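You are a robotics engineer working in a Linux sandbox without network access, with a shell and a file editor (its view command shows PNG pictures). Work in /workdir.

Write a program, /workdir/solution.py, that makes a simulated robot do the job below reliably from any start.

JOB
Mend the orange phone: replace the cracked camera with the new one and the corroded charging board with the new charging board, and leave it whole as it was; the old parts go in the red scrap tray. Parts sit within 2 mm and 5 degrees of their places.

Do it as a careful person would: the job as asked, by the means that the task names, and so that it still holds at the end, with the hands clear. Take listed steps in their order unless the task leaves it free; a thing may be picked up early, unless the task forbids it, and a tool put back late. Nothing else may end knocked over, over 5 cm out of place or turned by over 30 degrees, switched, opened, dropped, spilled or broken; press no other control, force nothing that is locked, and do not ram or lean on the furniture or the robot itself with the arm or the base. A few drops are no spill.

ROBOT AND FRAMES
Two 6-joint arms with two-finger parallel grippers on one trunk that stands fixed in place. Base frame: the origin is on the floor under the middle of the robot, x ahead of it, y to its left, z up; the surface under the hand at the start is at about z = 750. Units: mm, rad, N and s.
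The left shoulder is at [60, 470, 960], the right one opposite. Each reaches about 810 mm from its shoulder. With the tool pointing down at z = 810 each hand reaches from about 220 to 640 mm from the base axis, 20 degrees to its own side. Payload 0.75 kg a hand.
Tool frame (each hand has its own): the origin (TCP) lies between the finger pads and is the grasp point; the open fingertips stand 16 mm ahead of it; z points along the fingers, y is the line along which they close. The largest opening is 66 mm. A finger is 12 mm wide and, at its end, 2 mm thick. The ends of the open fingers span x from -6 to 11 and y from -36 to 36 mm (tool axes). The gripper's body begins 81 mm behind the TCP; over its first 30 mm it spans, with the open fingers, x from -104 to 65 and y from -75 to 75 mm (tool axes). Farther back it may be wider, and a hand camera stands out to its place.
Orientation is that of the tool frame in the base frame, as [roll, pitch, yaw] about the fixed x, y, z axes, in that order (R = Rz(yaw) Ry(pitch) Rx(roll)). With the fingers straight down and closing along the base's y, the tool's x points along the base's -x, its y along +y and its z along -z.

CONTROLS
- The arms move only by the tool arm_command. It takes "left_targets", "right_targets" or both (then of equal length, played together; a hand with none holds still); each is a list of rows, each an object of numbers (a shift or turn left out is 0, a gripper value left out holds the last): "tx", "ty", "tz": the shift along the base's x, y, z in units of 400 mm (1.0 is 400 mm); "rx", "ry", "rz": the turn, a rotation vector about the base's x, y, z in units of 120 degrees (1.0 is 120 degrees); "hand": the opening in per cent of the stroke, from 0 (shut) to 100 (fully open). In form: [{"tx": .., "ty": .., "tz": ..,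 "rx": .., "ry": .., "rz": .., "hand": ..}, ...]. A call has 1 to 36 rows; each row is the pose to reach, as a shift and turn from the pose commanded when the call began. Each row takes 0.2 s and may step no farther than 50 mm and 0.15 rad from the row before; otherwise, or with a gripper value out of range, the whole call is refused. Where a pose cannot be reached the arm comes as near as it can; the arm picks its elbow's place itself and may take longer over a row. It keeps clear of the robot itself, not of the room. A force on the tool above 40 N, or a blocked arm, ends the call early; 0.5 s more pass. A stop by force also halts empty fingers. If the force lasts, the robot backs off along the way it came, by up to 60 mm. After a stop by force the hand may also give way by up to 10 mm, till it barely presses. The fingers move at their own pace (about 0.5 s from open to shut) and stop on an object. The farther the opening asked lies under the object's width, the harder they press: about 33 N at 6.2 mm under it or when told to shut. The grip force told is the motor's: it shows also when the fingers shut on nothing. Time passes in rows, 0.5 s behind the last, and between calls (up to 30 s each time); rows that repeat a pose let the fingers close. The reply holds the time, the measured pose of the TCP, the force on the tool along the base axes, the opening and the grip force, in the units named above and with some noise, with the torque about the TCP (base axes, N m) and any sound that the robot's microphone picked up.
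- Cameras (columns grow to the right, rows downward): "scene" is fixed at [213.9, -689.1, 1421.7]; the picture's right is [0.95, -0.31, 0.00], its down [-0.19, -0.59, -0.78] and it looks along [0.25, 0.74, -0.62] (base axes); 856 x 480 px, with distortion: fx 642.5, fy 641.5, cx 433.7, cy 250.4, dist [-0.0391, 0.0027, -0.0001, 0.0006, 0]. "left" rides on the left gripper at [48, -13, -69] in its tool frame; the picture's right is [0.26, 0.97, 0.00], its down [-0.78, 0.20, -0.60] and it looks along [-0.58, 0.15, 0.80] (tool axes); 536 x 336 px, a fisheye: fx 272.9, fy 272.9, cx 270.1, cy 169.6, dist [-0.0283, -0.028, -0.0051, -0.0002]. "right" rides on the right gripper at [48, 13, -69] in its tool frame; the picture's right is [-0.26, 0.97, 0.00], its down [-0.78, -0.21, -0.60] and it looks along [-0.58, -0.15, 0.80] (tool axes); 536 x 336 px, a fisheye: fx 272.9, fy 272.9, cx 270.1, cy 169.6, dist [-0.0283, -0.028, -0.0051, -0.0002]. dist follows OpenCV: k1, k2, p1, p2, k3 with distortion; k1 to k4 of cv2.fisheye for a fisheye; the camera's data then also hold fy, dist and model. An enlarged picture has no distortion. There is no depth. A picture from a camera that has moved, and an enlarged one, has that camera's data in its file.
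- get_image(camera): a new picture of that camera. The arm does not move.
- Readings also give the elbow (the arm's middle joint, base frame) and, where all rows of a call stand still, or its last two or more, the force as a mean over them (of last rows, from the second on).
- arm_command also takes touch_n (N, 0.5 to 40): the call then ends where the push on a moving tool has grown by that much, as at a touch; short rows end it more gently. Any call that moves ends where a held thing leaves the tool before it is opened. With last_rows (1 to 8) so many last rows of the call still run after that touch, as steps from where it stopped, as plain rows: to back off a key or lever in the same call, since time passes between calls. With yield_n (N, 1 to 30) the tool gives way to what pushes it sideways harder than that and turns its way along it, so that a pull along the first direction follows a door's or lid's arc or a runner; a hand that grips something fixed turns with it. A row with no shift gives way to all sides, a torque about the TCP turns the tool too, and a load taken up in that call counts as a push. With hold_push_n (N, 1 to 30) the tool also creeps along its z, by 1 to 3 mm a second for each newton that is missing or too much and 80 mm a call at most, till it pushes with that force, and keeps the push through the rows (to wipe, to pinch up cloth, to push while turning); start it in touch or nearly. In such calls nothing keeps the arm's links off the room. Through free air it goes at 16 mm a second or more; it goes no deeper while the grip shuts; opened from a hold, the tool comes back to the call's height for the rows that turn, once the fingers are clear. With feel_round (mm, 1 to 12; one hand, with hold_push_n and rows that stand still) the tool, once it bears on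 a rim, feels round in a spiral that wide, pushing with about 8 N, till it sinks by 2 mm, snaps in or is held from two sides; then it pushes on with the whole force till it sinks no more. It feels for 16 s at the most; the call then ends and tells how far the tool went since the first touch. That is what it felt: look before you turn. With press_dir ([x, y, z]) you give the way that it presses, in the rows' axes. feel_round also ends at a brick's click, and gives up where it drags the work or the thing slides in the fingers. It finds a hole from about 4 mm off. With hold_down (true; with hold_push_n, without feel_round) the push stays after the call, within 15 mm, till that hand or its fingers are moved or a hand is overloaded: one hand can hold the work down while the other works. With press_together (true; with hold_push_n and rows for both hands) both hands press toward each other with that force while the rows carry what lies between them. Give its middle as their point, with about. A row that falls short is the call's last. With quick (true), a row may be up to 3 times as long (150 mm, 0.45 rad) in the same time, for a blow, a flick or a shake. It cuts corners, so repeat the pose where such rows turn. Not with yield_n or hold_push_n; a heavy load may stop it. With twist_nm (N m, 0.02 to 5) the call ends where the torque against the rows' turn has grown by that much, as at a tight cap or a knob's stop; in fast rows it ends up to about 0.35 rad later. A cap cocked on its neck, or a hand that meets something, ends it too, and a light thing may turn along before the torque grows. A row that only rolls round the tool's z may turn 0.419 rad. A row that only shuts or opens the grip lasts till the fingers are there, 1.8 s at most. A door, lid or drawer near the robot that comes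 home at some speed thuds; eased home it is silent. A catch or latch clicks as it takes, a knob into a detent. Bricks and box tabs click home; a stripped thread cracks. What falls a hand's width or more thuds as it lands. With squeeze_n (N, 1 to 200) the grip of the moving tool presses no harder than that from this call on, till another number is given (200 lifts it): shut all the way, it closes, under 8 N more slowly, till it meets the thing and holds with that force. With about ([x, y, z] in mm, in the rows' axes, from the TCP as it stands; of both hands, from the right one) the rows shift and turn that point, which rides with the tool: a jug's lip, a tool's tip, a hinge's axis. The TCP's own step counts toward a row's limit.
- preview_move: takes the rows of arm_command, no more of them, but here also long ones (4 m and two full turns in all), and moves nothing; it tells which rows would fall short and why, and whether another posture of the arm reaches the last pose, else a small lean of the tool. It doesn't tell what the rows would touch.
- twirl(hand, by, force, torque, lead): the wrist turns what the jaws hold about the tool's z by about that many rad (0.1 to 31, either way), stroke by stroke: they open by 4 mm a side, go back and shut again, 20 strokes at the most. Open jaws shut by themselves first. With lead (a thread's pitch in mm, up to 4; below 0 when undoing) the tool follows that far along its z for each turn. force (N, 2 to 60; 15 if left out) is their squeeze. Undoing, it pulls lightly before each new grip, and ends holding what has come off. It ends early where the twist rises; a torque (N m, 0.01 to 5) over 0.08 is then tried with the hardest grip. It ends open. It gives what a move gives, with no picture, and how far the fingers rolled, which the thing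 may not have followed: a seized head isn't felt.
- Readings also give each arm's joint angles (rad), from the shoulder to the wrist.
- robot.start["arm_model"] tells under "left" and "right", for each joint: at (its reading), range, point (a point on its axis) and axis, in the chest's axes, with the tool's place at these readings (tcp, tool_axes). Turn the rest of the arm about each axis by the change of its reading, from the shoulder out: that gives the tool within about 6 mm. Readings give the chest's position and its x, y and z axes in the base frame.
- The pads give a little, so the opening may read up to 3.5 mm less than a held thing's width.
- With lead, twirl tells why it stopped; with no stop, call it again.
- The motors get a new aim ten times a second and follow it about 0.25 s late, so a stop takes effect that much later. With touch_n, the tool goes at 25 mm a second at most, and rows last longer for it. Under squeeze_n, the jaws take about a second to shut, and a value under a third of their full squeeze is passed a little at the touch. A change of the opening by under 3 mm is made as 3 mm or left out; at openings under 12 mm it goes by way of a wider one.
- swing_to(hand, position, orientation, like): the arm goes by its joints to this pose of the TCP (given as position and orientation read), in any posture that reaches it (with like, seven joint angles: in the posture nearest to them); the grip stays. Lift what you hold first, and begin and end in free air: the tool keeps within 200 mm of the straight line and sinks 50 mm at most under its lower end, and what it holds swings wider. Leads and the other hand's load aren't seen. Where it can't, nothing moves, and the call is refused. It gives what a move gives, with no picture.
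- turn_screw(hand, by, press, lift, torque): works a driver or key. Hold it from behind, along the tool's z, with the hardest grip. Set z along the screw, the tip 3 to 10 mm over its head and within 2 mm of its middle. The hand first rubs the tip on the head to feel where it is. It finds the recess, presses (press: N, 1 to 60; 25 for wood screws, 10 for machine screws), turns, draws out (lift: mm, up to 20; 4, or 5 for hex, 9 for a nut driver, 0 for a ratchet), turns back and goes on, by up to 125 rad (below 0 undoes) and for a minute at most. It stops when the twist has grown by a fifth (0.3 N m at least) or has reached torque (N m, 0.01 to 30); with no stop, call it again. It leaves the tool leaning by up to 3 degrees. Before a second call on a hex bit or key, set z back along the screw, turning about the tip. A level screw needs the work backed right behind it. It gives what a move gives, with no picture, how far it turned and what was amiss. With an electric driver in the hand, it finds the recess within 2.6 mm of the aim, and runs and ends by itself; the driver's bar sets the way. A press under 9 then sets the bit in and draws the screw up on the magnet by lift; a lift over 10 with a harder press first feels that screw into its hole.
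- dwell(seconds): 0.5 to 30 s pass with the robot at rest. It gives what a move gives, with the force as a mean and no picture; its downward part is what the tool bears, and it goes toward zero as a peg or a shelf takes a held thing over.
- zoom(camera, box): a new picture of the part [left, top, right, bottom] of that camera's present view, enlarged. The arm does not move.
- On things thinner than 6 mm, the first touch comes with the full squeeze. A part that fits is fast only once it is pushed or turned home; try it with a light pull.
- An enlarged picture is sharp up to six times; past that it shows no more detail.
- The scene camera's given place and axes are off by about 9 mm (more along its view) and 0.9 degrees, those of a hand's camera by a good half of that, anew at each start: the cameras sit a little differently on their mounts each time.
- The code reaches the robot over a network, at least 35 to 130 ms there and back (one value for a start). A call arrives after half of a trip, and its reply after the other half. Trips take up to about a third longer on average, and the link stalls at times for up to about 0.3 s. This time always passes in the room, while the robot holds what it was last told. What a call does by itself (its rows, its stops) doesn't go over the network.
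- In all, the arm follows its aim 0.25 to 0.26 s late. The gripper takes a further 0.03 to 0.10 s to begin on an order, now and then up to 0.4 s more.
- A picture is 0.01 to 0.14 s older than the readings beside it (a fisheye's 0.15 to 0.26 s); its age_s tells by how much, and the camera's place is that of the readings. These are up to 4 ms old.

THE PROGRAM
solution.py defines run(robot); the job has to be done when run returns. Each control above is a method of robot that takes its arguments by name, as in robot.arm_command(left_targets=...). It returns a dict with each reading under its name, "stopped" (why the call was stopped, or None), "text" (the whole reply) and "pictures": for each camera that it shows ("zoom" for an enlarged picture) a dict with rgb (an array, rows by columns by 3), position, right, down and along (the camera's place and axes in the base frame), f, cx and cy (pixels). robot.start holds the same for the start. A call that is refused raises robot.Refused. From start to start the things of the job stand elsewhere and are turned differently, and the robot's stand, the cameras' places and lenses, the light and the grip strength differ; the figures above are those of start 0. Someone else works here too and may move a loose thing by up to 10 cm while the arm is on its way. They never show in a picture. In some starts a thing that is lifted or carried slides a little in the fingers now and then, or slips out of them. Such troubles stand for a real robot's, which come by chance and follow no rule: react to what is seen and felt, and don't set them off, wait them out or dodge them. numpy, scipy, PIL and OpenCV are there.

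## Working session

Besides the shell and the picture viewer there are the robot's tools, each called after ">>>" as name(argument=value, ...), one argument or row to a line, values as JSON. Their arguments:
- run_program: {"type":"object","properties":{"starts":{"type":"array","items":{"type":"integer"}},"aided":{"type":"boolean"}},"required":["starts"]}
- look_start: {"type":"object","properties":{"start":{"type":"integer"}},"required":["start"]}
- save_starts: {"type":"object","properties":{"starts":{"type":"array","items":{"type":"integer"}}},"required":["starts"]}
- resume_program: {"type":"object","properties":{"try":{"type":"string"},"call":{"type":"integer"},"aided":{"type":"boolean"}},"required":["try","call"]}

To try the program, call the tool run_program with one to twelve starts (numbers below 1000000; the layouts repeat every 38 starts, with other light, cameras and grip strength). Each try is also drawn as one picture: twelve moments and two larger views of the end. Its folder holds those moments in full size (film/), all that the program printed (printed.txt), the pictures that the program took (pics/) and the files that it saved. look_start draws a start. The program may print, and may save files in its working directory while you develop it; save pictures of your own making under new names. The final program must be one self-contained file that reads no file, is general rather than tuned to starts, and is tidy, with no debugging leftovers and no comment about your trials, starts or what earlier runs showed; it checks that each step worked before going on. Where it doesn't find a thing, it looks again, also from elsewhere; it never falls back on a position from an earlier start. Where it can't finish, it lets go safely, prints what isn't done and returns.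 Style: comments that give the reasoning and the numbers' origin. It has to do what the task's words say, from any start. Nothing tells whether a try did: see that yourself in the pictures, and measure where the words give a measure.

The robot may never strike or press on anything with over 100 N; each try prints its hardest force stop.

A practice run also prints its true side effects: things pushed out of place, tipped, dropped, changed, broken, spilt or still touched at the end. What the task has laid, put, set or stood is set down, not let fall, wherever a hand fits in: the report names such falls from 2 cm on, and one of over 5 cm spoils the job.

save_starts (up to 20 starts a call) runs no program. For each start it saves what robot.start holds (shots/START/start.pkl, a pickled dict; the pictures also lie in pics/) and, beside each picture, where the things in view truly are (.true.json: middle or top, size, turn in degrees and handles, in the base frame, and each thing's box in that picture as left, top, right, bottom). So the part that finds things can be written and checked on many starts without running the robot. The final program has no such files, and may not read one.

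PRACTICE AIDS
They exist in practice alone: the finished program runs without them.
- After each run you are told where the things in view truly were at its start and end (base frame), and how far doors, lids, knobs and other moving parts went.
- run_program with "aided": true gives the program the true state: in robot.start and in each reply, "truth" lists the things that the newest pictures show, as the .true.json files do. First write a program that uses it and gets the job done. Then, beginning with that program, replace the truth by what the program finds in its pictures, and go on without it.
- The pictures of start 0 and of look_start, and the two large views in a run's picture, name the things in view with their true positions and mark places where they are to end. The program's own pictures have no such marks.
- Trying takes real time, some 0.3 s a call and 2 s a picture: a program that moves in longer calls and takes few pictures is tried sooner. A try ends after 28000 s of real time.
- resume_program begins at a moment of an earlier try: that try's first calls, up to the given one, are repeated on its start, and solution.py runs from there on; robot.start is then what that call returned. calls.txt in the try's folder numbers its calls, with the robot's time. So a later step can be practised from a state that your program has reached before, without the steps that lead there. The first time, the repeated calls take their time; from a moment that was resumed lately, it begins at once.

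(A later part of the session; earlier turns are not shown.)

```bash
cd /workdir && cat src/f_job.py
```

```text
# ---------------------------------------------------------------- the parts and how they are held

class Grip:
    """A way to hold a part: the frame between the fingertips and the tool's pose, in the part's frame."""

    def __init__(self, frame, width, lean, cost):
        self.frame, self.width, self.cost = frame, width, cost
        self.opening = min(STROKE, width + 7)
        self.shut = width - 8  # gives the full squeeze; fingers that shut farther would fling a part that slips
        # A leaning fingertip holds near its lower corner, and that corner must not go any deeper.
        axes = facing(0, lean)
        touch = axes @ (TIPS + (0.14 * lean / DEG, 0, 0))
        self.tool = frame @ pose((-touch[0], 0, -(axes @ (TIPS + (5, 0, 0)))[2]), axes)


class Part:
    """A thing of the job and where it was last seen."""

    def __init__(self, name, shape, sides=(), least=0.65):
        """Each of the sides to hold it by is (x, y, z, yaw, width, cost). Least is the share of edges that shows it."""
        self.name, self.shape, self.least = name, shape, least
        # Each 6 degrees of lean give the arm 20 mm more reach; the most leaves little of a fingertip to hold with.
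        self.grips = [Grip(flat(x, y, z, (yaw + flip) * DEG), width, lean * DEG, cost + 12 * (lean > 24))
                      for x, y, z, yaw, width, cost in sides for flip in (0, 180) for lean in range(0, 31, 6)]
        self.place = None
        self.sure = False  # it has been measured where it lies
        self.sightings = []  # (share of edges, pose) while it is being sought

    def accept(self):
        """Take the best sighting for the part's place."""
        if not self.sightings:
            raise Trouble(f"the {self.name} is nowhere to be seen")
        self.place, self.sure, self.sightings = max(self.sightings, key=lambda s: s[0])[1], True, []

    @property
    def middle(self):
        return carry(self.place, self.shape.foot)

    def agrees(self, place, other, mm):
        """Whether two poses of the part differ by less than this, in shift and in the turn of its rim."""
        foot = pose(self.shape.foot)
        miss = gap(place @ foot, other @ foot)
        return norm(miss[:3]) < mm and norm(miss[3:]) * self.shape.radius < mm


# The tips go to about 2 mm over a part's underside, so they stay clear of what it lies on. The
# first sides are those that leave room in the phone; the others serve where these are blocked.
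BACK_SIDES = [(0, 0, 35.3, 0, 64, 0), (-25, 0, 35.3, 0, 64, 4), (25, 0, 35.3, 0, 64, 4)]
BATTERY_SIDES = [(-5, 0, 35, 0, 54, 0), (-22, 0, 35, 0, 54, 4), (12, 0, 35, 0, 54, 4), (-5, 0, 35, 90, 62, 5)]
SPEAKER_SIDES = [(-50.7, 0, 35, 0, 58, 0), *((-50.7, y, 35, 90, 26, 4 + abs(y) / 10) for y in (0, -18, 18))]
COVER_SIDES = [(46, 0, 35, 0, 58, 0), *((46, y, 35, 90, 36, 4 + abs(y) / 10) for y in (0, -18, 18))]
CAMERA_SIDES = [(51, 17, 34.4, 0, 12, 0), (51, 17, 34.4, 90, 12, 1)]
BOARD_SIDES = [(-48, 0, 34.4, 0, 20, 0), (-52.5, 0, 34.4, 90, 18, 20)]  # by its steel can, or by can and port


# ---------------------------------------------------------------- the job

ASIDE, BETWEEN, SCRAP, SEAT = "aside", "down on the way", "in the scrap tray", "in the phone"
TRAY_FLOOR, PAD, PEDESTAL = 4.0, 2.4, 11.0  # heights; the new parts wait on pedestals on a pad
LEVELS = (0.0, PAD, PEDESTAL)
CLEARLY = 0.73  # from two sides a part shows 0.8 to 1 of its edges, and what only resembles it 0.3 to 0.7
NEAR = spread((0.8, 0.6, 1.5), (0.8, 0.8, 0.5))
ROUND = spread((1.6, 1.6, 0.8), 1.5)  # of the fingers round a part, whose sides are 3 mm high
FINE = spread((0.3, 0.3, 0.9), (0.5, 0.5, 0.25))  # a seat draws a part in from 1.4 mm and 1 degree
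BENCH = ((450, -120), (450, 30), (450, -270), (330, -120), (330, 100), (330, -330), (570, -150))  # places to look at
VOTES = 4  # the most that old pictures count for or against bare mat, since things may be moved
GATE = 65.0  # this far from the phone's middle line a load is clear of its side
OVERHANG = (70, 42, 31)  # the bounds of the room under the phone and its jaws, with 3 mm to spare sideways
RELAY = 5.0  # what it is worth, in an arm's strain, not to set a part down on the way


class Job:
    def __init__(self, robot):
        self.robot = robot
        self.sounds = []  # a part "snap"s as it clicks in and "pop"s as it comes out
        self.unexplained = 0  # pops that no pressing has undone
        self.hands = Hand(robot, "right", self.sounds), Hand(robot, "left", self.sounds)
        self.hand = None  # the one at work; the other is parked
        self.back = Part("phone back", BACK, BACK_SIDES)
        self.battery = Part("battery", BATTERY, BATTERY_SIDES, 0.55)
        self.speaker = Part("speaker housing", SPEAKER, SPEAKER_SIDES, 0.55)
        self.cover = Part("mainboard cover", COVER, COVER_SIDES, 0.55)
        self.old_camera = Part("cracked camera", CAMERA, CAMERA_SIDES, 0.55)
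        self.new_camera = Part("new camera", CAMERA, CAMERA_SIDES)
        self.old_board = Part("corroded charging board", BOARD, BOARD_SIDES, 0.42)
        self.new_board = Part("new charging board", BOARD, BOARD_SIDES, 0.55)
        self.tray = Part("scrap tray", TRAY, least=0.55)
        self.lids = [self.back, self.battery, self.speaker, self.cover]  # what has to come off first, in this order
        self.parts = [*self.lids, self.old_camera, self.old_board, self.new_camera, self.new_board, self.tray]
        self.phone = None  # the pose of the phone, and so of every part that sits in it
        self.load = self.grip = self.hold = None  # the part in the hand, and its pose in the tool's frame
        self.mat = np.zeros((600, 600), int)  # the pictures' votes for bare mat, in squares of 2 mm

    # -- looking

    def scene(self, without=None):
        """The models of all that is known, as (shape, pose)."""
        if self.load:
            self.load.place = self.hand.tool @ self.hold
        things = [(part.shape, part.place) for part in self.parts if part.place is not None and part is not without]
        return things + [(shape, self.phone) for shape in (HOLDER, CHASSIS) if self.phone is not None]

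    def look(self, point=None, radius=0.0):
        """Take a wide picture, and a closer one of what lies round a point, and locate the hand by them."""
        boxes = [WIDE] if point is None else [WIDE, self.hand.box(point, radius + 10)]
        scene = self.scene()
        views = self.hand.locate([thing for thing in scene if thing[1] is self.phone], scene, boxes)
        ground = lattice(views[0].pose[:3, 3] * (1, 1, 0), 260, 2)
        colours = views[0].without(scene + [views[0].fingers])[views[0].cells(carry(inv(views[0].pose), ground))]
        self.mat[self.squares(ground)] += np.where(is_mat(colours), 2, -1) * np.isfinite(colours[:, 0])
        self.mat = np.clip(self.mat, -VOTES, VOTES)
        return views

    @staticmethod
    def squares(points):
        return tuple(np.moveaxis(np.clip((points[..., :2] + (200, 600)) / 2, 0, 599).astype(int), -1, 0))

    def use(self, hand):
        """Bring this hand over the mat, after parking the other."""
        if hand is self.hand:
            return
        if self.hand:
            self.hand.park()
            if not hand.looks:  # both arms stand on one base
                hand.errors[6:12] = self.hand.errors[6:12]
        self.hand = hand
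        middle = np.array(BENCH[0] + (0,)) if self.phone is None else self.phone[:3, 3]
        for x, y in ((-80, 50), (-20, 80), (-120, 0), (-120, 100), (-80, -80), (0, 200), (-120, -200)):
            try:
                hand.enter(middle + (x, y * hand.sign, 0))
                self.look()
                return
            except Mishap as mishap:
                print(f"Looking from elsewhere: {mishap}")
        raise Trouble(f"the {hand.side} hand does not find the mat")

    def watch(self, point, radius, height, turn):
        """Look at a point from this height and side, with either hand. No views if that fails."""
        for hand in sorted(self.hands, key=lambda hand: hand is not self.hand):
            if hand.gaze(point, height, turn * DEG) is not None:
                self.use(hand)
                tool = hand.gaze(point, height, turn * DEG)
                try:
                    if tool is not None:
                        self.travel(tool, STROKE)
                        return self.look(point, radius)
                except Mishap as mishap:
                    print(f"Looking from elsewhere: {mishap}")
                    break
        return []

    def taken(self, part, place):
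        """Whether this place is that of the part's twin: the old and the new look alike."""
        return any(other.shape is part.shape and other is not part and other.place is not None
                   and norm((carry(place, part.shape.foot) - other.middle)[:2]) < 9 for other in self.parts)

    def rests(self, part, place):
        """Whether the part could lie like this: not sunk into other things, nor higher over them than a pedestal."""
        if self.phone is None or part is self.tray:  # the holder is not known yet, and things lie in the tray
            return True
        sole, middle = carry(place, part.shape.sole), carry(place, part.shape.foot)
        relief = Relief(self.scene(part), middle)
        core = middle + 0.6 * (sole - middle)  # its rim may be under the phone
        return (core[:, 2] < relief(core) - 3).mean() < 0.25 and relief.gap(sole) < PEDESTAL + 3

    def spot(self, part, views, middle, radius):
        """The places, best first, at which these pictures seem to show the part."""
        shape, scene, fallen = part.shape, self.scene(part), part.place is not None and part is not self.tray
        raised = BACK.foot[2] if self.phone is None else PEDESTAL if part.place is None and part.grips else 0.0
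        sigma = spread((2.5, 2.5, 0.5), (0.5, 0.5, 3 + 50 / shape.radius)) + spread((0, 0, 2), (5, 5, 0)) * fallen

        def plausible(view, place):
            if part is self.tray:  # its outline alone is too like the pad's
                floor = view.pixels(carry(inv(view.pose) @ place, 0.7 * shape.sole))
                return is_red(view.sample(floor[None])).mean() > 0.3
            return not self.taken(part, place)

        found = []
        for view in views:
            places = likely_places(view, shape, middle, radius, Relief(scene, middle), raised, fallen)
            for score, place in [p for p in places if plausible(view, p[1])][:5]:
                place, share = measure(views, scene, shape, place, sigma)
                note("spot", part, place, share, score)  #DEV
                if share > part.least - 0.05 and score > 0.35:
                    found.append((score + share, place))
        return [place for _, place in sorted(found, key=lambda f: -f[0])]

    def inspect(self, part, place):
        """Measure a part from two sides, which also gives its height. True if it is clearly, or still, there."""
        shape, views = part.shape, []
        middle = carry(place, shape.foot)
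        for turn in (-25, 25, 0, -50):
            if len(views) < 2:
                views += self.watch(middle, shape.radius + 10, max(middle[2] + 25, 50, 1.2 * shape.radius), turn)[-1:]
        if not views:
            return False
        scene = self.scene(part)
        guesses = [place] + self.spot(part, views[:1], middle, 25)[:2] + self.spot(part, views[1:], middle, 25)[:1]
        sight = middle - views[0].pose[:3, 3]
        guesses += [shifted(guess, sight * (level - carry(guess, shape.foot)[2]) / sight[2])
                    for guess in guesses[1:2] for level in (0, PEDESTAL) if part.grips and middle[2] < 15]
        sigma = spread(2, (4, 4, 3 + 30 / shape.radius))
        place, share = max((measure(views, scene, shape, guess, sigma) for guess in guesses), key=lambda m: m[1])
        if share < 0.85:  # a steep tilt takes a second go
            place, share = max((place, share), measure(views, scene, shape, place, sigma), key=lambda m: m[1])
        note("inspected", part, place, share)  #DEV
        # Nearly level and nearly at the height of something to lie on means that it lies on that.
        middle = carry(place, shape.foot)
        levels = (0,) if part is self.tray else (*LEVELS, Relief(scene, middle)(middle))
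        level = min(levels, key=lambda level: abs(level - middle[2]))
        if part is self.tray or abs(level - middle[2]) < 1.4 and tilt_of(place) < 1.3 / shape.radius and level < 20:
            place = flat(*middle[:2], level, yaw_of(place)) @ pose(-shape.foot)
            place, level_share = measure(views, scene, shape, place, spread((1, 1, 0.01), (0.01, 0.01, 2)))
            share = level_share if part is self.tray else max(share, level_share)
        if shape is CAMERA:  # it looks the same from all four sides, so it has turned least
            before = yaw_of(self.phone if part.place is None else part.place)
            quarters = np.round((before - yaw_of(place)) / (np.pi / 2))
            place = place @ flat(*shape.foot, quarters * np.pi / 2) @ pose(-shape.foot)
        if share >= part.least and self.rests(part, place) and not self.taken(part, place):
            part.sightings.append((share, place))
            if share >= CLEARLY or part.place is not None and part.agrees(place, part.place, 2):
                part.accept()
        return part.sure

    def search(self, parts, lookouts):
        """Look round these points, each from a given side, till all the parts are clearly seen."""
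        for point, turn in lookouts:
            if not all(part.sure for part in parts):
                views = self.watch(point, 100, 100, turn)
                for part in parts:
                    if not part.sure:
                        any(self.inspect(part, place) for place in self.spot(part, views, point, 130)[:2])
        for part in parts:
            if not part.sure:
                part.accept()

    def find(self, part):
        """Find a part that is not where it was: it may have fallen, or have been moved by 10 cm."""
        middle = part.middle * (1, 1, 0)
        ways = ((0, 0, 0), (0, 0, -45), (0, 0, 45), (-60, 0, 0), (0, -70, -40), (0, 70, 0), (50, 0, 30), (0, 0, -90))
        self.inspect(part, part.place)
        self.search([part], [(middle + (x, y, 0), turn) for x, y, turn in ways])

    def survey(self):
        """Find the phone, and everything else that the job needs before it is opened."""
        self.hands[1].park()
        self.use(self.hands[0])
        self.search([self.back], [(np.array([x, y, 0.0]), 0) for x, y in BENCH])
        # It is clamped level, at the height of its holder.
        place = flat(*self.back.middle[:2], 0, yaw_of(self.back.place))
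        views = []
        for x, turn in ((-20, -60), (20, 0), (0, -30)):
            views += self.watch(carry(place, (x, 0, BACK.top)), BACK.radius, 65, turn)
        self.phone, share = measure(views, [], BACK, place, spread((1, 1, 0.001), (0.001, 0.001, 1)))
< truncated lines 257-400 >
...al[:3, 3]) / 2, pace - 2)
        points, steps = carry_all(np.array(way), points), np.arange(len(way))
        lifts = np.maximum(np.maximum(clearance - relief.gap(points), floor - points[..., 2].min(1)), 0)
        lifts = (lifts - pace * abs(steps[:, None] - steps)).max(1)  # no steeper than 45 degrees
        way = [shifted(tool, (0, 0, lift)) for tool, lift in zip(way, lifts)]
        hand.move(way[0], *way, pace=1.5 * pace, opening=opening)
        if lifts[-1] > 2:
            hand.move(goal, pace=10)

    def over(self, place, height):
        """The tool's pose that puts the load this high over a place."""
        return shifted(place @ inv(self.hold), (0, 0, height))

    def height(self, place):
        """How high the load's middle is over where it would be at a place."""
        return (carry(self.hand.tool @ self.hold, self.load.shape.foot) - carry(place, self.load.shape.foot))[2]

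    def pick(self, part, grip):
        """Take a part, looking again on the way down, and lift it clear."""
        hand = self.hand

        def over(height):
            return shifted(part.place @ grip.tool, height * part.place[:3, 2])

        self.travel(over(24), grip.opening)
        self.see(part)
        # The last way down is the shoulder's arc. It is centred where the tips pass the part's top
        # if they barely clear it, and otherwise near the end.
        depth, tight = part.shape.top - grip.frame[2, 3], grip.opening - grip.width < 5
        centred = depth if tight else 1.0
        for _ in range(4):
            hand.move(over(11), pace=5)
            self.see(part, mm=1)
            poised = shifted(over(centred), (depth + 1.5 - centred) * hand.slant())
            hand.move(poised, pace=2)
            hand.settle(poised, NEAR * (0.7 if tight else 1), 6, slanted=True)
            hand.sink(gap(hand.tool, over(0))[2])
            note("down", gap(hand.tool, over(0)))  #DEV
            # If it stays higher than this, a fingertip has landed on the part.
            if gap(hand.tool, over(0))[2] < depth - 0.8 and hand.settle(over(0), ROUND, 4, free=False):
                break
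        else:
            part.sure = False
            raise Mishap(f"the fingers do not get round the {part.name}")
        before = hand.tool
        hand.fingers(grip.shut)
        note("gripped", hand.opening, gap(hand.tool, before)[:3])  #DEV
        if abs(hand.opening + 1.1 - grip.width) > 2:
            part.sure = False
            raise Mishap(f"the fingers have missed the {part.name}")
        # The fingers have centred the part between them and turned it square. The jolt may have
        # moved the hand, most likely after they had it.
        miss = six(inv(before @ inv(grip.tool) @ grip.frame) @ part.place @ grip.frame) * (1, 0, 1, 1, 1, 0)
        self.load, self.grip, self.hold = part, grip, inv(grip.tool) @ grip.frame @ small(miss) @ inv(grip.frame)
        jolt = abs(gap(hand.tool, before)) / 2
        self.see_load(spread((0.5 + norm(jolt[:2]), 0.1, 0.15 + jolt[2]), (0.2, 0.2, 0.1)))
        # The soft arm pulls with about 1 N for each millimetre that it lags, till the clips let go.
        low = hand.tool
        for pull in (8, 14, 22, 30):
            hand.move(shifted(low, (0, 0, pull)), pace=pull / 8, free=False)
            if gap(hand.tool, low)[2] > 3:
                hand.move(shifted(low, (0, 0, 13)), pace=3)
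                self.draw_out()
                return self.see_load()
        self.let_go()
        raise Mishap(f"the {part.name} does not come out")

    def draw_out(self):
        """Take a load that has fallen partly under the phone out sideways; going up would strip it off."""
        sole = carry(inv(self.phone) @ self.hand.tool @ self.hold, self.load.shape.sole)
        side, under = np.sign(sole[:, 1].mean()), (abs(sole) < OVERHANG).all(1)
        if under.any():
            way = side * OVERHANG[1] - side * (side * sole[under, 1]).min()
            self.hand.move(shifted(self.hand.tool, way * self.phone[:3, 1]), pace=4, free=False)

    def let_go(self):
        """Open the fingers and draw them up, slowly while they are beside the part."""
        self.scene()
        self.hand.fingers(self.grip.opening)
        self.load = None
        self.hand.move(*(shifted(self.hand.tool, (0, 0, z)) for z in (2, 4, 6, 9, 14, 22)))

    def lay(self, goal, where):
        """Set the load down on the mat or in the tray, and see that it lies there."""
        hand, part = self.hand, self.load
        self.travel(self.over(goal, 24))
        views = self.see_load()
        if where == SCRAP:
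            before = self.tray.place
            self.see(self.tray, views)
            goal = self.tray.place @ inv(before) @ goal
        hand.move(self.over(goal, 5), pace=6)
        hand.settle(self.over(goal, 5), spread(1.2, 1), 3)
        hand.move(self.over(goal, -0.7), pace=2, free=False)
        for _ in range(3):
            if self.height(goal) > 0.8:
                hand.sink(self.height(goal) + 0.5)
        height = self.height(goal)
        note("laid", height)  #DEV
        self.let_go()
        if abs(height) > 2:
            part.sure = False
            self.mat[self.squares(lattice(part.middle, 0.7 * part.shape.radius + 4, 1))] = -VOTES
            raise Mishap(f"the {part.name} has come to rest on something")
        part.place = goal
        self.see(part)

    def seat(self):
        """Set the load in its place and push it home, aiming a little differently after each failure."""
        hand, part = self.hand, self.load
        self.travel(self.over(self.phone, 11))
        for attempt, nudge in enumerate(((0, 0), (0, 0), (0.9, 0), (-0.9, 0), (0, 0.9), (0, -0.9))):
            goal, snaps = shifted(self.phone, (*nudge, 0)), hand.sounds.count("snap")
            self.see_load()
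            hand.move(self.over(goal, 7), pace=2)
            hand.settle(self.over(goal, 7), NEAR, 5)
            self.see_load()
            # It meets its clips 0.8 mm over its seat, and the last way down is the shoulder's arc.
            poised = shifted(self.over(goal, 0.8), 2 * hand.slant())
            hand.move(poised, pace=1.5, free=False)
            hand.settle(poised, FINE, 10, slanted=True)
            hand.sink(self.height(goal) + 1)
            note("sunk", part, hand.tool @ self.hold, attempt)  #DEV
            if hand.sounds.count("snap") == snaps:
                hand.bear((5, 9) if part is self.back else (5, 9, 14, 20))  # any harder, and it slides in the fingers
            if hand.sounds.count("snap") > snaps:
                self.let_go()
                return self.confirm(part)
            self.see_load()
            # The fingers are better used on its top: the back takes a harder push than they pass on
            # by its sides, and a part that is held too deep stays up because the fingertips land first.
            rest = shifted(self.phone, (0, 0, np.clip(self.height(self.phone), 0.8, 0.8 + min(attempt, 2))))
            if (part is self.back or attempt) and part.agrees(hand.tool @ self.hold, rest, 1.3):
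                self.let_go()
                if self.press(part):
                    return self.confirm(part)
                part.sure = False
                break
            hand.move(self.over(self.phone, 11), pace=2, free=False)
        raise Mishap(f"the {part.name} does not click in")

    def press(self, part):
        """Press with the shut fingertips on a part that lies in its place. True if it clicks."""
        hand, snaps = self.hand, self.hand.sounds.count("snap")
        grips = [grip for grip in part.grips if not grip.cost]
        grip = grips[np.argmin([hand.strain(self.phone @ grip.tool) for grip in grips])]
        top = shifted(self.phone @ grip.tool, (0, 0, part.shape.top - grip.frame[2, 3]))
        self.travel(shifted(top, (0, 0, 15)), 0)
        self.look()
        hand.move(shifted(top, (0, 0, 4)), pace=3)
        hand.settle(shifted(top, (0, 0, 4)), spread(1, 1), 3)
        hand.move(shifted(top, (0, 0, -1.5)), pace=1.5, free=False)
        if hand.sounds.count("snap") == snaps:
            hand.bear((12, 20, 26, 32) if part is self.back else (9, 15, 22))
        hand.move(shifted(top, (0, 0, 20)), pace=4, free=False)
        hand.fingers(STROKE)
        return hand.sounds.count("snap") > snaps

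    def confirm(self, part):
        """Check that a part which has clicked sits in its place."""
        part.place = self.phone
        self.see(part, mm=1)
        # One that rides on its seat's rim seems nearer than it is, so the bound is well under the job's 2 mm.
        if not part.agrees(part.place, self.phone, 1 + part.shape.radius / 100):
            part.sure = False
            raise Mishap(f"the {part.name} sits awry")
        part.place = self.phone

    def loose(self):
        """How many parts lie in the phone unclipped: each of the six that is out accounts for one pop."""
        out = 6 - sum(part.place is self.phone for part in self.parts)
        return self.sounds.count("pop") - self.sounds.count("snap") - out - self.unexplained

    def secure(self):
        """Press home what has popped out unasked, the last put in first. Pressing a lid presses what is under it."""
        under = {self.back: self.parts[1:], self.cover: [self.new_camera], self.speaker: [self.new_board]}
        hidden = []
        for part in (*self.lids, self.new_board, self.old_board, self.new_camera):
            if part.place is self.phone and part not in hidden:
                hidden += under.get(part, [])
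                if self.loose() > 0:
                    note("securing", part.name)  #DEV
                    tools = np.array([self.phone @ grip.tool for grip in part.grips])
                    self.use(min(self.hands, key=lambda hand: hand.strain(tools).min()))
                    if not self.press(part):
                        self.see(part)
                        if part.place is not self.phone:
                            part.sure = False
                            self.bring(part, SEAT)
        if self.back.place is not self.phone or self.loose() < 0:
            self.unexplained += self.loose()

    def put_down(self):
        """Lower the load on to whatever is under it, and let go."""
        part = self.load
        sole = carry(self.hand.tool @ self.hold, part.shape.sole)
        drop = Relief(self.scene(part), sole[0]).gap(sole)
        self.hand.move(shifted(self.hand.tool, (0, 0, -drop)), pace=3, free=False)
        self.let_go()
        part.sure = False

    def recover(self):
        """After a mishap: get into free air, and put down whatever is still in the hand."""
        hand = self.hand
        if self.load:
            hand.fingers(self.grip.shut)
            if abs(hand.opening + 1.1 - self.grip.width) > 2:
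                self.scene()
                self.load.sure, self.load = False, None
        if not self.load:
            hand.fingers(min(STROKE, hand.opening + 7))
        hand.move(shifted(hand.tool, (0, 0, min(8 if self.load else 25, 100 - hand.tool[2, 3]))), pace=3, free=False)
        hand.reset()
        if self.load:
            self.see_load()
            self.grip = copy.copy(self.grip)
            self.grip.tool = inv(self.hold)
            places, liking = self.spots(self.load, BETWEEN)
            costs = self.costs(self.load, hand, [self.grip], places)[0] + liking
            self.lay(places[costs.argmin()], BETWEEN) if np.isfinite(costs).any() else self.put_down()

    def arrived(self, part, where):
        """Whether the part lies where it belongs."""
        if where == SEAT:
            return part.place is self.phone
        if where == ASIDE:
            return part.middle[2] < 1
        sole = carry(inv(self.tray.place) @ part.place, part.shape.sole)
        return bool((abs(sole) < (47, 59, TRAY.top)).all())

    def bring(self, part, where):
        """Get a part to where it belongs, taking up the work anew after each mishap."""
        shaken, failed = False, []
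        for _ in range(16):
            try:
                if shaken:
                    self.recover()
                    shaken = False
                for thing in [self.tray] * (where == SCRAP) + [part]:
                    if not thing.sure:
                        self.find(thing)
                if where == SEAT:
                    self.secure()
                if self.arrived(part, where):
                    return
                hand, grip, goal, stage = self.plan(part, where, failed)
                failed.append((hand, grip))
                self.use(hand)
                self.pick(part, grip)
                self.seat() if stage == SEAT else self.lay(goal, stage)
                failed.pop()
            except Mishap as mishap:
                print(f"Trying again: {mishap}")
                note("MISHAP", mishap)  #DEV
                shaken = True
        raise Trouble(f"the {part.name} could not be put {where}")

    def steps(self):
        """The leaflet's order: open the phone, change the camera, change the board, close it."""
        return ([(part, ASIDE) for part in self.lids]
                + [(self.old_camera, SCRAP), (self.new_camera, SEAT), (self.old_board, SCRAP), (self.new_board, SEAT)]
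                + [(part, SEAT) for part in self.lids[::-1]])

    def review(self):
        """Check the end: no part is unclipped under the back, and no one has taken an old part out of the tray."""
        if self.loose() > 0:
            self.bring(self.back, ASIDE)
            self.bring(self.back, SEAT)
        camera, board = self.old_camera, self.old_board
        # A board that lies on the camera (6 mm from middle to side) hides it, and then stands for both.
        hidden = Relief([(BOARD, board.place)], camera.middle, 6)(camera.middle) > 0
        self.tray.sure = False
        for part in [board] if hidden else [board, camera]:
            part.sure = False
            self.bring(part, SCRAP)

    def withdraw(self):
        """Put down what is still held, on the mat or else where it is, and take the hand away."""
        for unload in (self.recover, self.recover, self.put_down):
            try:
                if self.load:
                    unload()
                if self.hand:
                    self.hand.park()
                return
            except Mishap as mishap:
                print(f"While withdrawing: {mishap}")


def run(robot):
    job = Job(robot)
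    steps = job.steps()
    try:
        job.survey()
        while steps:
            note("checkpoint", job, len(steps))  #DEV
            job.bring(*steps[0])
            steps.pop(0)
        note("checkpoint", job, 0)  #DEV
        job.review()
        print("The phone is mended.")
    except (Trouble, Mishap) as trouble:
        left = "; ".join(f"{part.name} {where}" for part, where in steps) or "the last check"
        print(f"Stopped: {trouble}. Not done: {left}.")
        note("STOPPED", trouble)  #DEV
    finally:
        job.withdraw()
```

```bash
cd /workdir && sed -n 255,402p src/f_job.py
```

```text
            views += self.watch(carry(place, (x, 0, BACK.top)), BACK.radius, 65, turn)
        self.phone, share = measure(views, [], BACK, place, spread((1, 1, 0.001), (0.001, 0.001, 1)))
        note("phone", self.phone, share)  #DEV
        if share < self.back.least:
            raise Trouble("the phone does not show well enough to be measured")
        for part in [*self.lids, self.old_camera, self.old_board]:
            part.place, part.sure = self.phone, True
        around = ((-60, 140), (60, 140), (-150, 60), (-60, -140), (60, -140), (-150, -60), (-130, 200), (30, 220))
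        lookouts = [(self.phone[:3, 3] + (x, y, 0), turn) for turn in (0, -35) for x, y in around]
        self.search([self.new_camera, self.new_board, self.tray], lookouts)

    def see(self, part, views=None, mm=2.5):
        """Measure a part again where it lies; it has not changed its height."""
        views = views or self.look(part.middle, part.shape.radius)
        sigma = spread((mm, mm, 0.05), (0.05, 0.05, mm * (0.6 + 12 / part.shape.radius)))
        place, share = measure(views, self.scene(part), part.shape, part.place, sigma)
        note("see", part, place, share)  #DEV
        if share >= part.least and not (part.place is self.phone and part.agrees(place, self.phone, 0.8)):
            part.place = place
        elif share < part.least and part.place is not self.phone:  # in the phone, glare on its steel can hide a part
            part.sure = False
            raise Mishap(f"the {part.name} is not where it was")

    def see_load(self, sigma=spread((0.4, 0.05, 0.25), (0.2, 0.3, 0.05))):
        """Measure how the part sits in the fingers, for it may have slid or turned between them.

        Their faces keep it centred and square, so it is free only in their plane.
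        """
        part, hand, frame = self.load, self.hand, self.grip.frame
        if abs(hand.opening + 1.1 - self.grip.width) > 2:  # the pads give by 1.1 mm
            raise Mishap(f"the fingers have lost the {part.name}")
        views = self.look(carry(hand.tool, TIPS), part.shape.radius)
        scene = self.scene(part)
        place, share = measure(views, scene, part.shape, part.place, sigma, frame)
        if share < 0.85:
            slid = measure(views, scene, part.shape, part.place, spread((3, 0.05, 1.5), (1, 7, 0.05)), frame)
            if slid[1] > share + 0.12:
                place, share = slid
        note("load", part, place, share, six(inv(part.place @ frame) @ place @ frame))  #DEV
        if share > 0.4:
            self.hold = inv(hand.tool) @ place
        return views

    # -- planning

    def spots(self, part, where):
        """The poses in which the part could be put there, and what each costs."""
        shape = part.shape
        if where == SEAT:
            return self.phone[None], np.zeros(1)
        if where == SCRAP:
            middle, extent, margins, turns = self.tray.middle + (0, 0, TRAY_FLOOR), (55, 5), (3, 6), 24
        else:
            middle, extent, margins, turns = self.phone[:3, 3], (255, 15), (7, 15), 12
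        feet = lattice(middle, *extent)
        yaws = yaw_of(self.phone) + np.linspace(0, 2 * np.pi, turns, endpoint=False)
        places = np.repeat([flat(0, 0, 0, yaw) @ pose(-shape.foot) for yaw in yaws], len(feet), 0)
        feet = np.tile(feet, (turns, 1))
        places[:, :3, 3] += feet
        sole = np.vstack([(shape.sole - shape.foot) * size + shape.foot for size in (1, 0.7, 0.35)])
        points, scene = carry_all(places, sole), self.scene(part)
        under, around = (Relief(scene, middle, margin)(points) - middle[2] for margin in margins)
        free, roomy = (abs(under) < 1).all(1), (abs(around) < 1).all(1)
        if where == SCRAP:  # where little of the tray is within reach, the one old part may have to go on the other
            inside, rise = ((under > -1) & (under < 6)).all(1), under.max(1)
            places[:, 2, 3] += rise
            return places[inside], (norm(feet - middle, axis=1) / 60 + 1.5 * ~roomy + 3 * rise)[inside]
        # Bare mat, and not beyond the phone, where the hand would come near the leaflet.
        bare = cv2.morphologyEx((self.mat > 0).astype(np.uint8), cv2.MORPH_CLOSE, np.ones((4, 4), np.uint8))
        bare = cv2.erode(bare, np.ones((9, 9), np.uint8))
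        free &= bare[self.squares(points)].all(1) & (feet[:, 0] < middle[0] + 50)
        abreast = abs((feet - middle) @ self.phone[:3, 1])  # the way on to the phone is by its side
        cost = norm(feet - part.middle, axis=1) / 100 + 2 * ~roomy + np.maximum(GATE + 15 - abreast, 0) / 30
        if where == ASIDE:  # what both hands reach is kept free for passing parts on
            farther = np.max([norm((feet - hand.shoulder)[:, :2], axis=1) for hand in self.hands], 0)
            cost += np.maximum(720 - farther, 0) / 30
        return places[free], cost[free]

    def costs(self, part, hand, grips, places):
        """For each grip and each pose of the part: the arm's strain, and how tight it is for the fingers."""
        exact, roomy = (Relief(self.scene(part), part.middle, margin) for margin in (0, 4))
        costs = []
        for grip in grips:
            tools = places @ grip.tool
            cost = hand.strain(tools)
            within = np.isfinite(cost)
            points = carry_all(tools[within], hand_points(grip.opening))
            # The soft arm bears a graze of 1 mm. As a last resort, a finger's sloping back may wedge a part free.
            graze, tight = np.maximum(-exact.gap(points), 0), np.clip(-roomy.gap(points), 0, 4)
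            cost[within] += 8 * graze + np.select([graze > 14, graze > 1], [np.inf, 50]) + tight / 2
            costs.append(cost + grip.cost / 2)
        return np.array(costs)

    def plan(self, part, where, failed):
        """Choose hand, grip and goal. Where no one grip will do, the goal is a stop on the mat.

        A hand and a side to hold by are liked less for each time that they have failed.
        """
        def table(places):
            return np.array([self.costs(part, hand, part.grips, places) for hand in self.hands])

        doubt = [[(hand is not self.hand) + 1.5 * sum(h is hand and (g.frame == grip.frame).all() for h, g in failed)
                  for grip in part.grips] for hand in self.hands]
        start = table(part.place[None]) + np.array(doubt)[..., None]
        goals, liking = self.spots(part, where)
        end = table(goals) + liking
        total = start + end
        if where != ASIDE and total.size and not total.min() < RELAY + start.min() + end.min():
            stops, liking = self.spots(part, BETWEEN)
            stop = table(stops)
            relayed = start + stop + liking + RELAY + (stop + end.min(2, keepdims=True)).min((0, 1))
            if relayed.min(initial=np.inf) < total.min():
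                goals, total, where = stops, relayed, BETWEEN
        if not total.size or np.isinf(total.min()):
            raise Trouble(f"there is no way to take the {part.name} and put it {where}")
        hand, grip, goal = np.unravel_index(total.argmin(), total.shape)
        note("plan", part, where, self.hands[hand].side, part.grips[grip], goals[goal], total.min())  #DEV
        return self.hands[hand], part.grips[grip], goals[goal], where

    # -- moving

    def gates(self, tools):
        """The pose beside the phone by which the load goes from the one tool pose to the other, if it has to.

        A load goes on or off the phone straight across a long side. If it slips there, it slides
        down lengthwise and stays face up; over the phone's end a narrow part rolls on its back.
        """
        middles = [carry(inv(self.phone) @ tool @ self.hold, self.load.shape.foot)[:2] for tool in tools]
        on = [(abs(middle) < CHASSIS.corners.max(0)[:2]).all() for middle in middles]
        return [shifted(tools[near], (np.copysign(GATE, middles[far][1]) - middles[near][1]) * self.phone[:3, 1])
                for near, far in ((0, 1), (1, 0)) if on[near] and not on[far]]

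    def travel(self, goal, opening=None):
        """Go to a pose over whatever lies between. A load is carried low, so that it cannot fall far."""
        hand, way, stops = self.hand, [self.hand.tool], [goal]
        points, floor, clearance, pace = hand_points(max(hand.opening, opening or 0)), 55, 18, 25
        if self.load:
            points, floor, clearance, pace = np.vstack([points, carry(self.hold, self.load.shape.sole)]), 24, 9, 12
            stops = self.gates(way + stops) + stops
        for stop in stops:  # the turn about the vertical is kept apart, so that it goes the way the wrist can
            start, turn = way[-1], heading_of(stop) - heading_of(way[-1])
            change = gap(shifted(stop, (0, 0, 0, 0, 0, -turn)), start)
            count = 1 + int(max(norm(change[:3]), 150 * abs(turn), 150 * norm(change[3:])) / pace)
            shares = np.arange(1, count + 1) / count
            way += [shifted(shifted(start, change * share), (0, 0, 0, 0, 0, turn * share)) for share in shares]
        relief = Relief(self.scene(self.load), (way[0][:3, 3] + goal[:3, 3]) / 2, pace - 2)
        points, steps = carry_all(np.array(way), points), np.arange(len(way))
        lifts = np.maximum(np.maximum(clearance - relief.gap(points), floor - points[..., 2].min(1)), 0)
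```

```bash
cd /workdir && for s in 204 205; do echo "== $s"; grep -E "DROP|MISHAP|STOPPED|PLAN|inspected|gripped|laid" runs/040_start$s/out.txt | cut -c1-220 | head -60; done
```

```text
== 204
[19] inspected phone back [452.82 -87.19  32.49] yaw 0.0 tilt 0.2 |true [ 0.  0. 33.] 0 0 0.96
[39] inspected new camera [-48.95 144.61  11.28] yaw 90.0 tilt 1.6 |true [-49. 145.  11.] 0 0 0.94
[45] inspected new charging board [-110.23  144.71   11.17] yaw -0.1 tilt 0.2 |true [-111.  145.   11.] 0 0 0.93
[51] inspected scrap tray [ 69.73 144.79   0.54] yaw -90.3 tilt 0.4 |true [ 70. 145.   0.] 0 0 0.99
[51] PLAN aside right grip [0. 0.] 0 lean 0 phone back [  -0.06 -105.      0.  ] yaw 0.0 tilt 0.0  1.3
[64] gripped 62.8 [ 0.1  -0.6  -0.01]
[75] laid -0.42547111720242015
[79] PLAN aside right grip [-5.  0.] 0 lean 0 battery [-120.07 -119.93   -0.  ] yaw 0.0 tilt 0.0  1.9
[88] gripped 52.7 [0.   0.9  0.01]
[95] MISHAP stopped in row 16 (right hand): the held thing left the tool; the commanded pose is now the measured one
[105] inspected battery [-53.44 -86.73   6.08] yaw -0.2 tilt 0.4 |true [-53. -87.   6.] 0 0 0.88
[105] PLAN aside right grip [-5.  0.] 0 lean 0 battery [-120.07 -119.93   -0.  ] yaw 0.0 tilt 0.0  2.8
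[116] gripped 52.7 [-0.6  -0.39 -0.21]
[127] laid -0.16086105197432232
[131] PLAN aside right grip [-50.7   0. ] 0 lean 0 speaker housing [-120.03  -44.93   -0.  ] yaw 30.0 tilt 0.0  4.1
[141] gripped 57.1 [ 0.09 -0.5  -0.11]
[152] laid -0.0030359023918435923
[156] PLAN aside right grip [46.  0.] 0 lean 6 mainboard cover [  29.91 -165.02    0.  ] yaw 90.0 tilt 0.0  5.4
[168] gripped 56.9 [ 0.01  0.8  -0.09]
[179] laid -0.3554679666380025
[183] PLAN in the scrap tray right grip [51. 17.] 0 lean 24 cracked camera [ 39.98 125.3    4.01] yaw 45.0 tilt 0.0  7.4
[198] gripped 10.7 [ 0.1 -0.5  0.1]
[210] laid -0.06474091229879875
[214] PLAN in the phone right grip [51. 17.] 90 lean 18 new camera [51.  17.  32.7] yaw 0.0 tilt 0.0 off [ 0. -0.  0.]  6.3
[224] gripped 10.7 [ 0.09 -0.98 -0.31]
[251] PLAN down on the way right grip [-48.   0.] 0 lean 0 corroded charging board [-89.96  75.05  -0.  ] yaw 0.0 tilt 0.0  8.5
[260] gripped 18.9 [0.3  0.5  0.01]
[267] DROP corroded charging board [-21.17  61.12  43.7 ] yaw 0
[269] MISHAP dropped on purpose
[279] inspected corroded charging board [-21.02  60.64   5.72] yaw -0.5 tilt 13.7 |true [-21.  61.   0.] 0 14 0.91
[279] PLAN in the scrap tray left grip [-48.   0.] 0 lean 6 corroded charging board [ 79.91 139.79   4.02] yaw -45.0 tilt 0.0  3.9
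[300] gripped 18.9 [-0.51  0.31  0.43]
[315] laid -0.6749743325922104
[319] PLAN in the phone right grip [-48.   0.] 0 lean 6 new charging board [-21.85  -0.    32.8 ] yaw 0.0 tilt 0.0 off [ 0. -0.  0.]  1.9
[335] gripped 18.9 [ 0.51  1.2  -0.18]
[342] DROP new charging board [-22.76  42.68  43.27] yaw -0
[344] MISHAP dropped on purpose
[354] inspected new charging board [-23.24  63.34   5.26] yaw -0.1 tilt 12.6 |true [-23.  64.   0.] 0 13 0.95
[354] PLAN in the phone right grip [-48.   0.] 0 lean 6 new charging board [-21.85  -0.    32.8 ] yaw 0.0 tilt 0.0 off [ 0. -0.  0.]  4.0
[373] gripped 18.9 [ 0.7   0.19 -0.1 ]
[395] PLAN in the phone right grip [46.  0.] 0 lean 6 mainboard cover [46.  -0.  33.1] yaw 0.0 tilt 0.0 off [ 0. -0.  0.]  1.7
[406] gripped 56.9 [-0.7  -0.19 -0.  ]
[438] PLAN in the phone right grip [-50.7   0. ] 0 lean 0 speaker housing [-50.65  -0.    33.1 ] yaw 0.0 tilt 0.0 off [ 0. -0.  0.]  0.1
[449] gripped 57.1 [0.2 0.4 0. ]
[456] DROP speaker housing [-73.69 -59.07  42.06] yaw 10
[458] MISHAP dropped on purpose
[468] inspected speaker housing [-78.19 -62.93  43.08] yaw -1.9 tilt 2.9 |true [-108.  -60.    0.] 21 180 0.17
[479] inspected speaker housing [-106.92  -61.07   -1.64] yaw -158.9 tilt 0.4 |true [-108.  -60.    0.] 21 180 0.46
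[487] inspected speaker housing [-106.96  -61.08   -1.66] yaw -159.0 tilt 0.5 |true [-108.  -60.    0.] 21 180 0.48
[498] inspected speaker housing [-106.58  -61.02   -1.58] yaw -158.6 tilt 3.3 |true [-108.  -60.    0.] 21 180 0.45
[506] inspected speaker housing [-106.94  -61.08   -1.7 ] yaw -158.9 tilt 0.6 |true [-108.  -60.    0.] 21 180 0.48
[517] inspected speaker housing [-107.01  -61.26   -1.04] yaw -158.6 tilt 5.4 |true [-108.  -60.    0.] 21 180 0.52
[525] inspected speaker housing [-137.05 -120.1    -1.39] yaw -0.1 tilt 11.5 |true [-108.  -60.    0.] 21 180 0.61
[536] inspected speaker housing [-51.97 -19.6   36.2 ] yaw 2.9 tilt 23.6 |true [-108.  -60.    0.] 21 180 0.33
[544] inspected speaker housing [-107.76  -59.07   -0.28] yaw -159.5 tilt 1.4 |true [-108.  -60.    0.] 21 180 0.51
[555] inspected speaker housing [-107.13  -61.12   -1.55] yaw -158.5 tilt 2.6 |true [-108.  -60.    0.] 21 180 0.45
[563] inspected speaker housing [-138.32 -123.07   -1.12] yaw 179.9 tilt 0.5 |true [-108.  -60.    0.] 21 180 0.62
[574] inspected speaker housing [-107.27  -61.12   -1.26] yaw -158.1 tilt 1.9 |true [-108.  -60.    0.] 21 180 0.45
[582] inspected speaker housing [-106.76  -61.1    -1.48] yaw -158.5 tilt 4.4 |true [-108.  -60.    0.] 21 180 0.49
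[593] inspected speaker housing [-107.07  -61.31   -0.83] yaw -158.8 tilt 5.3 |true [-108.  -60.    0.] 21 180 0.52
== 205
[19] inspected phone back [452.79 -87.18  32.56] yaw 0.0 tilt 0.1 |true [ 0.  0. 33.] 0 0 0.97
[39] inspected new camera [-48.88 144.49  11.31] yaw 179.9 tilt 0.6 |true [-49. 145.  11.] 0 0 0.90
[45] inspected new charging board [-110.18  144.67   11.18] yaw -0.1 tilt 0.2 |true [-111.  145.   11.] 0 0 0.97
[51] inspected scrap tray [ 69.14 144.18   1.17] yaw 89.8 tilt 0.4 |true [ 70. 145.   0.] 0 0 1.00
[51] PLAN aside right grip [0. 0.] 0 lean 0 phone back [  -0.1 -105.     0. ] yaw 0.0 tilt 0.0  1.3
[61] gripped 62.9 [-0.7   0.59  1.4 ]
[72] laid -0.515679596156879
[76] PLAN aside right grip [-5.  0.] 0 lean 0 battery [-120.11 -119.89   -0.  ] yaw 0.0 tilt 0.0  1.9
[87] gripped 52.9 [-0.11  0.3  -0.1 ]
[99] laid -0.17851073194511713
[103] PLAN aside right grip [-50.7   0. ] 0 lean 0 speaker housing [-120.04  -44.89   -0.  ] yaw 30.0 tilt 0.0  4.1
[115] gripped 57.0 [-0.1  0.3  0.2]
[122] DROP speaker housing [-78.23 -57.17  41.87] yaw 12
[124] MISHAP dropped on purpose
[134] inspected speaker housing [-95.76 -65.21   9.7 ] yaw -159.7 tilt 17.9 |true [-93. -61.   0.] 20 180 0.34
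[145] inspected speaker housing [-53.09 -14.95  27.54] yaw 3.8 tilt 10.5 |true [-93. -61.   0.] 20 180 0.32
[153] inspected speaker housing [-53.1  -14.76  27.1 ] yaw 3.8 tilt 11.2 |true [-93. -61.   0.] 20 180 0.32
[164] inspected speaker housing [-143.4  -121.55   -3.22] yaw -178.8 tilt 4.7 |true [-93. -61.   0.] 20 180 0.84
[172] inspected speaker housing [-142.19 -121.48   -3.46] yaw -177.6 tilt 7.0 |true [-93. -61.   0.] 20 180 0.77
[183] inspected speaker housing [-143.45 -121.57   -3.23] yaw -178.9 tilt 4.8 |true [-93. -61.   0.] 20 180 0.87
[191] inspected speaker housing [-92.85 -61.87  -1.56] yaw -158.7 tilt 9.0 |true [-93. -61.   0.] 20 180 0.56
[202] inspected speaker housing [-50.11 -15.7   31.59] yaw 4.8 tilt 22.0 off [  0.54 -15.7   -1.51] |true [-93. -61.   0.] 20 180 0.34
[210] inspected speaker housing [-96.09 -61.32   1.49] yaw 20.2 tilt 22.7 |true [-93. -61.   0.] 20 180 0.47
[221] inspected speaker housing [-144.   -117.71   -5.17] yaw -179.9 tilt 23.5 |true [-93. -61.   0.] 20 180 0.86
[229] inspected speaker housing [-143.21 -121.18   -4.22] yaw -179.2 tilt 2.5 |true [-93. -61.   0.] 20 180 0.89
[240] inspected speaker housing [-92.78 -61.81  -1.74] yaw -158.3 tilt 9.0 |true [-93. -61.   0.] 20 180 0.57
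[248] inspected speaker housing [-92.8  -61.84  -1.65] yaw -158.7 tilt 8.8 |true [-93. -61.   0.] 20 180 0.56
[259] inspected speaker housing [-139.37 -117.79   -0.7 ] yaw 179.8 tilt 3.7 |true [-93. -61.   0.] 20 180 0.70
[267] inspected speaker housing [-48.05 -10.83  26.14] yaw 17.6 tilt 37.2 off [  2.6  -10.83  -6.96] |true [-93. -61.   0.] 20 180 0.36
[278] inspected speaker housing [-97.53 -64.47   5.41] yaw -162.3 tilt 12.6 |true [-93. -61.   0.] 20 180 0.40
[286] inspected speaker housing [-96.88 -64.17   4.64] yaw 19.7 tilt 16.6 |true [-93. -61.   0.] 20 180 0.45
[286] PLAN aside right grip [46.  0.] 0 lean 6 mainboard cover [  29.84 -165.03    0.  ] yaw 90.0 tilt 0.0  5.4
[296] gripped 57.0 [ 0.51 -0.61  0.1 ]
[303] MISHAP stopped in row 32 (right hand): the held thing left the tool; the commanded pose is now the measured one
[315] inspected mainboard cover [  37.33 -161.64    0.13] yaw 90.6 tilt 0.1 |true [  38. -162.    0.] 91 0 0.85
[315] PLAN in the scrap tray right grip [51. 17.] 0 lean 24 cracked camera [ 39.93 124.69   4.01] yaw 45.0 tilt 0.0  7.3
[332] gripped 10.8 [ 0.11 -0.29 -0.09]
[346] laid 0.4514015489454586
[350] PLAN in the phone right grip [51. 17.] 90 lean 12 new camera [51.  17.  32.7] yaw 0.0 tilt 0.0 off [-0. -0.  0.]  5.8
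[363] gripped 11.1 [0.08 0.11 0.11]
[392] PLAN down on the way right grip [-48.   0.] 0 lean 0 corroded charging board [-89.93  75.09  -0.  ] yaw 0.0 tilt 0.0  8.5
[402] gripped 18.9 [-0.08 -0.8  -0.29]
[409] MISHAP stopped in row 5 (right hand): the held thing left the tool; the commanded pose is now the measured one
[419] inspected corroded charging board [-22.09   0.16  34.23] yaw -0.1 tilt 0.2 off [-0.24  0.16  1.43] |true [-22.   0.  34.] 0 0 0.88
[419] PLAN down on the way right grip [-48.   0.] 0 lean 0 corroded charging board [-89.93  75.09  -0.  ] yaw 0.0 tilt 0.0  10.0
[431] gripped 18.9 [-0.11  0.3  -0.11]
[438] DROP corroded charging board [-22.7   28.52  47.53] yaw -0
[440] MISHAP dropped on purpose
[450] inspected corroded charging board [-21.77  65.4    4.94] yaw 3.1 tilt 11.7 |true [-22.  66.  -1.] 3 13 0.87
[450] PLAN in the scrap tray left grip [-48.   0.] 0 lean 12 corroded charging board [ 79.95 139.24   4.04] yaw -45.0 tilt 0.0  3.7
[485] gripped 18.9 [-0.25  0.47  0.22]
[497] laid -0.6265772190772765
[501] PLAN in the phone right grip [-48.   0.] 0 lean 6 new charging board [-21.85  -0.    32.8 ] yaw 0.0 tilt 0.0 off [-0. -0.  0.]  1.8
[516] gripped 18.9 [ 0.09  1.09 -0.1 ]
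[539] PLAN in the phone right grip [46.  0.] 0 lean 6 mainboard cover [46.  -0.  33.1] yaw 0.0 tilt 0.0 off [-0. -0.  0.]  1.7
[551] gripped 57.0 [-0.1  0.2  0.3]
[558] DROP mainboard cover [ 46.41 -49.07  43.98] yaw -0
[560] MISHAP dropped on purpose
[570] inspected mainboard cover [ 54.88 -48.63  18.51] yaw 0.2 tilt 40.1 |true [ 55. -50.   0.] 0 40 0.90
[570] PLAN in the phone right grip [46.  0.] 90 lean 0 mainboard cover [46.  -0.  33.1] yaw 0.0 tilt 0.0 off [-0. -0.  0.]  14.9
```

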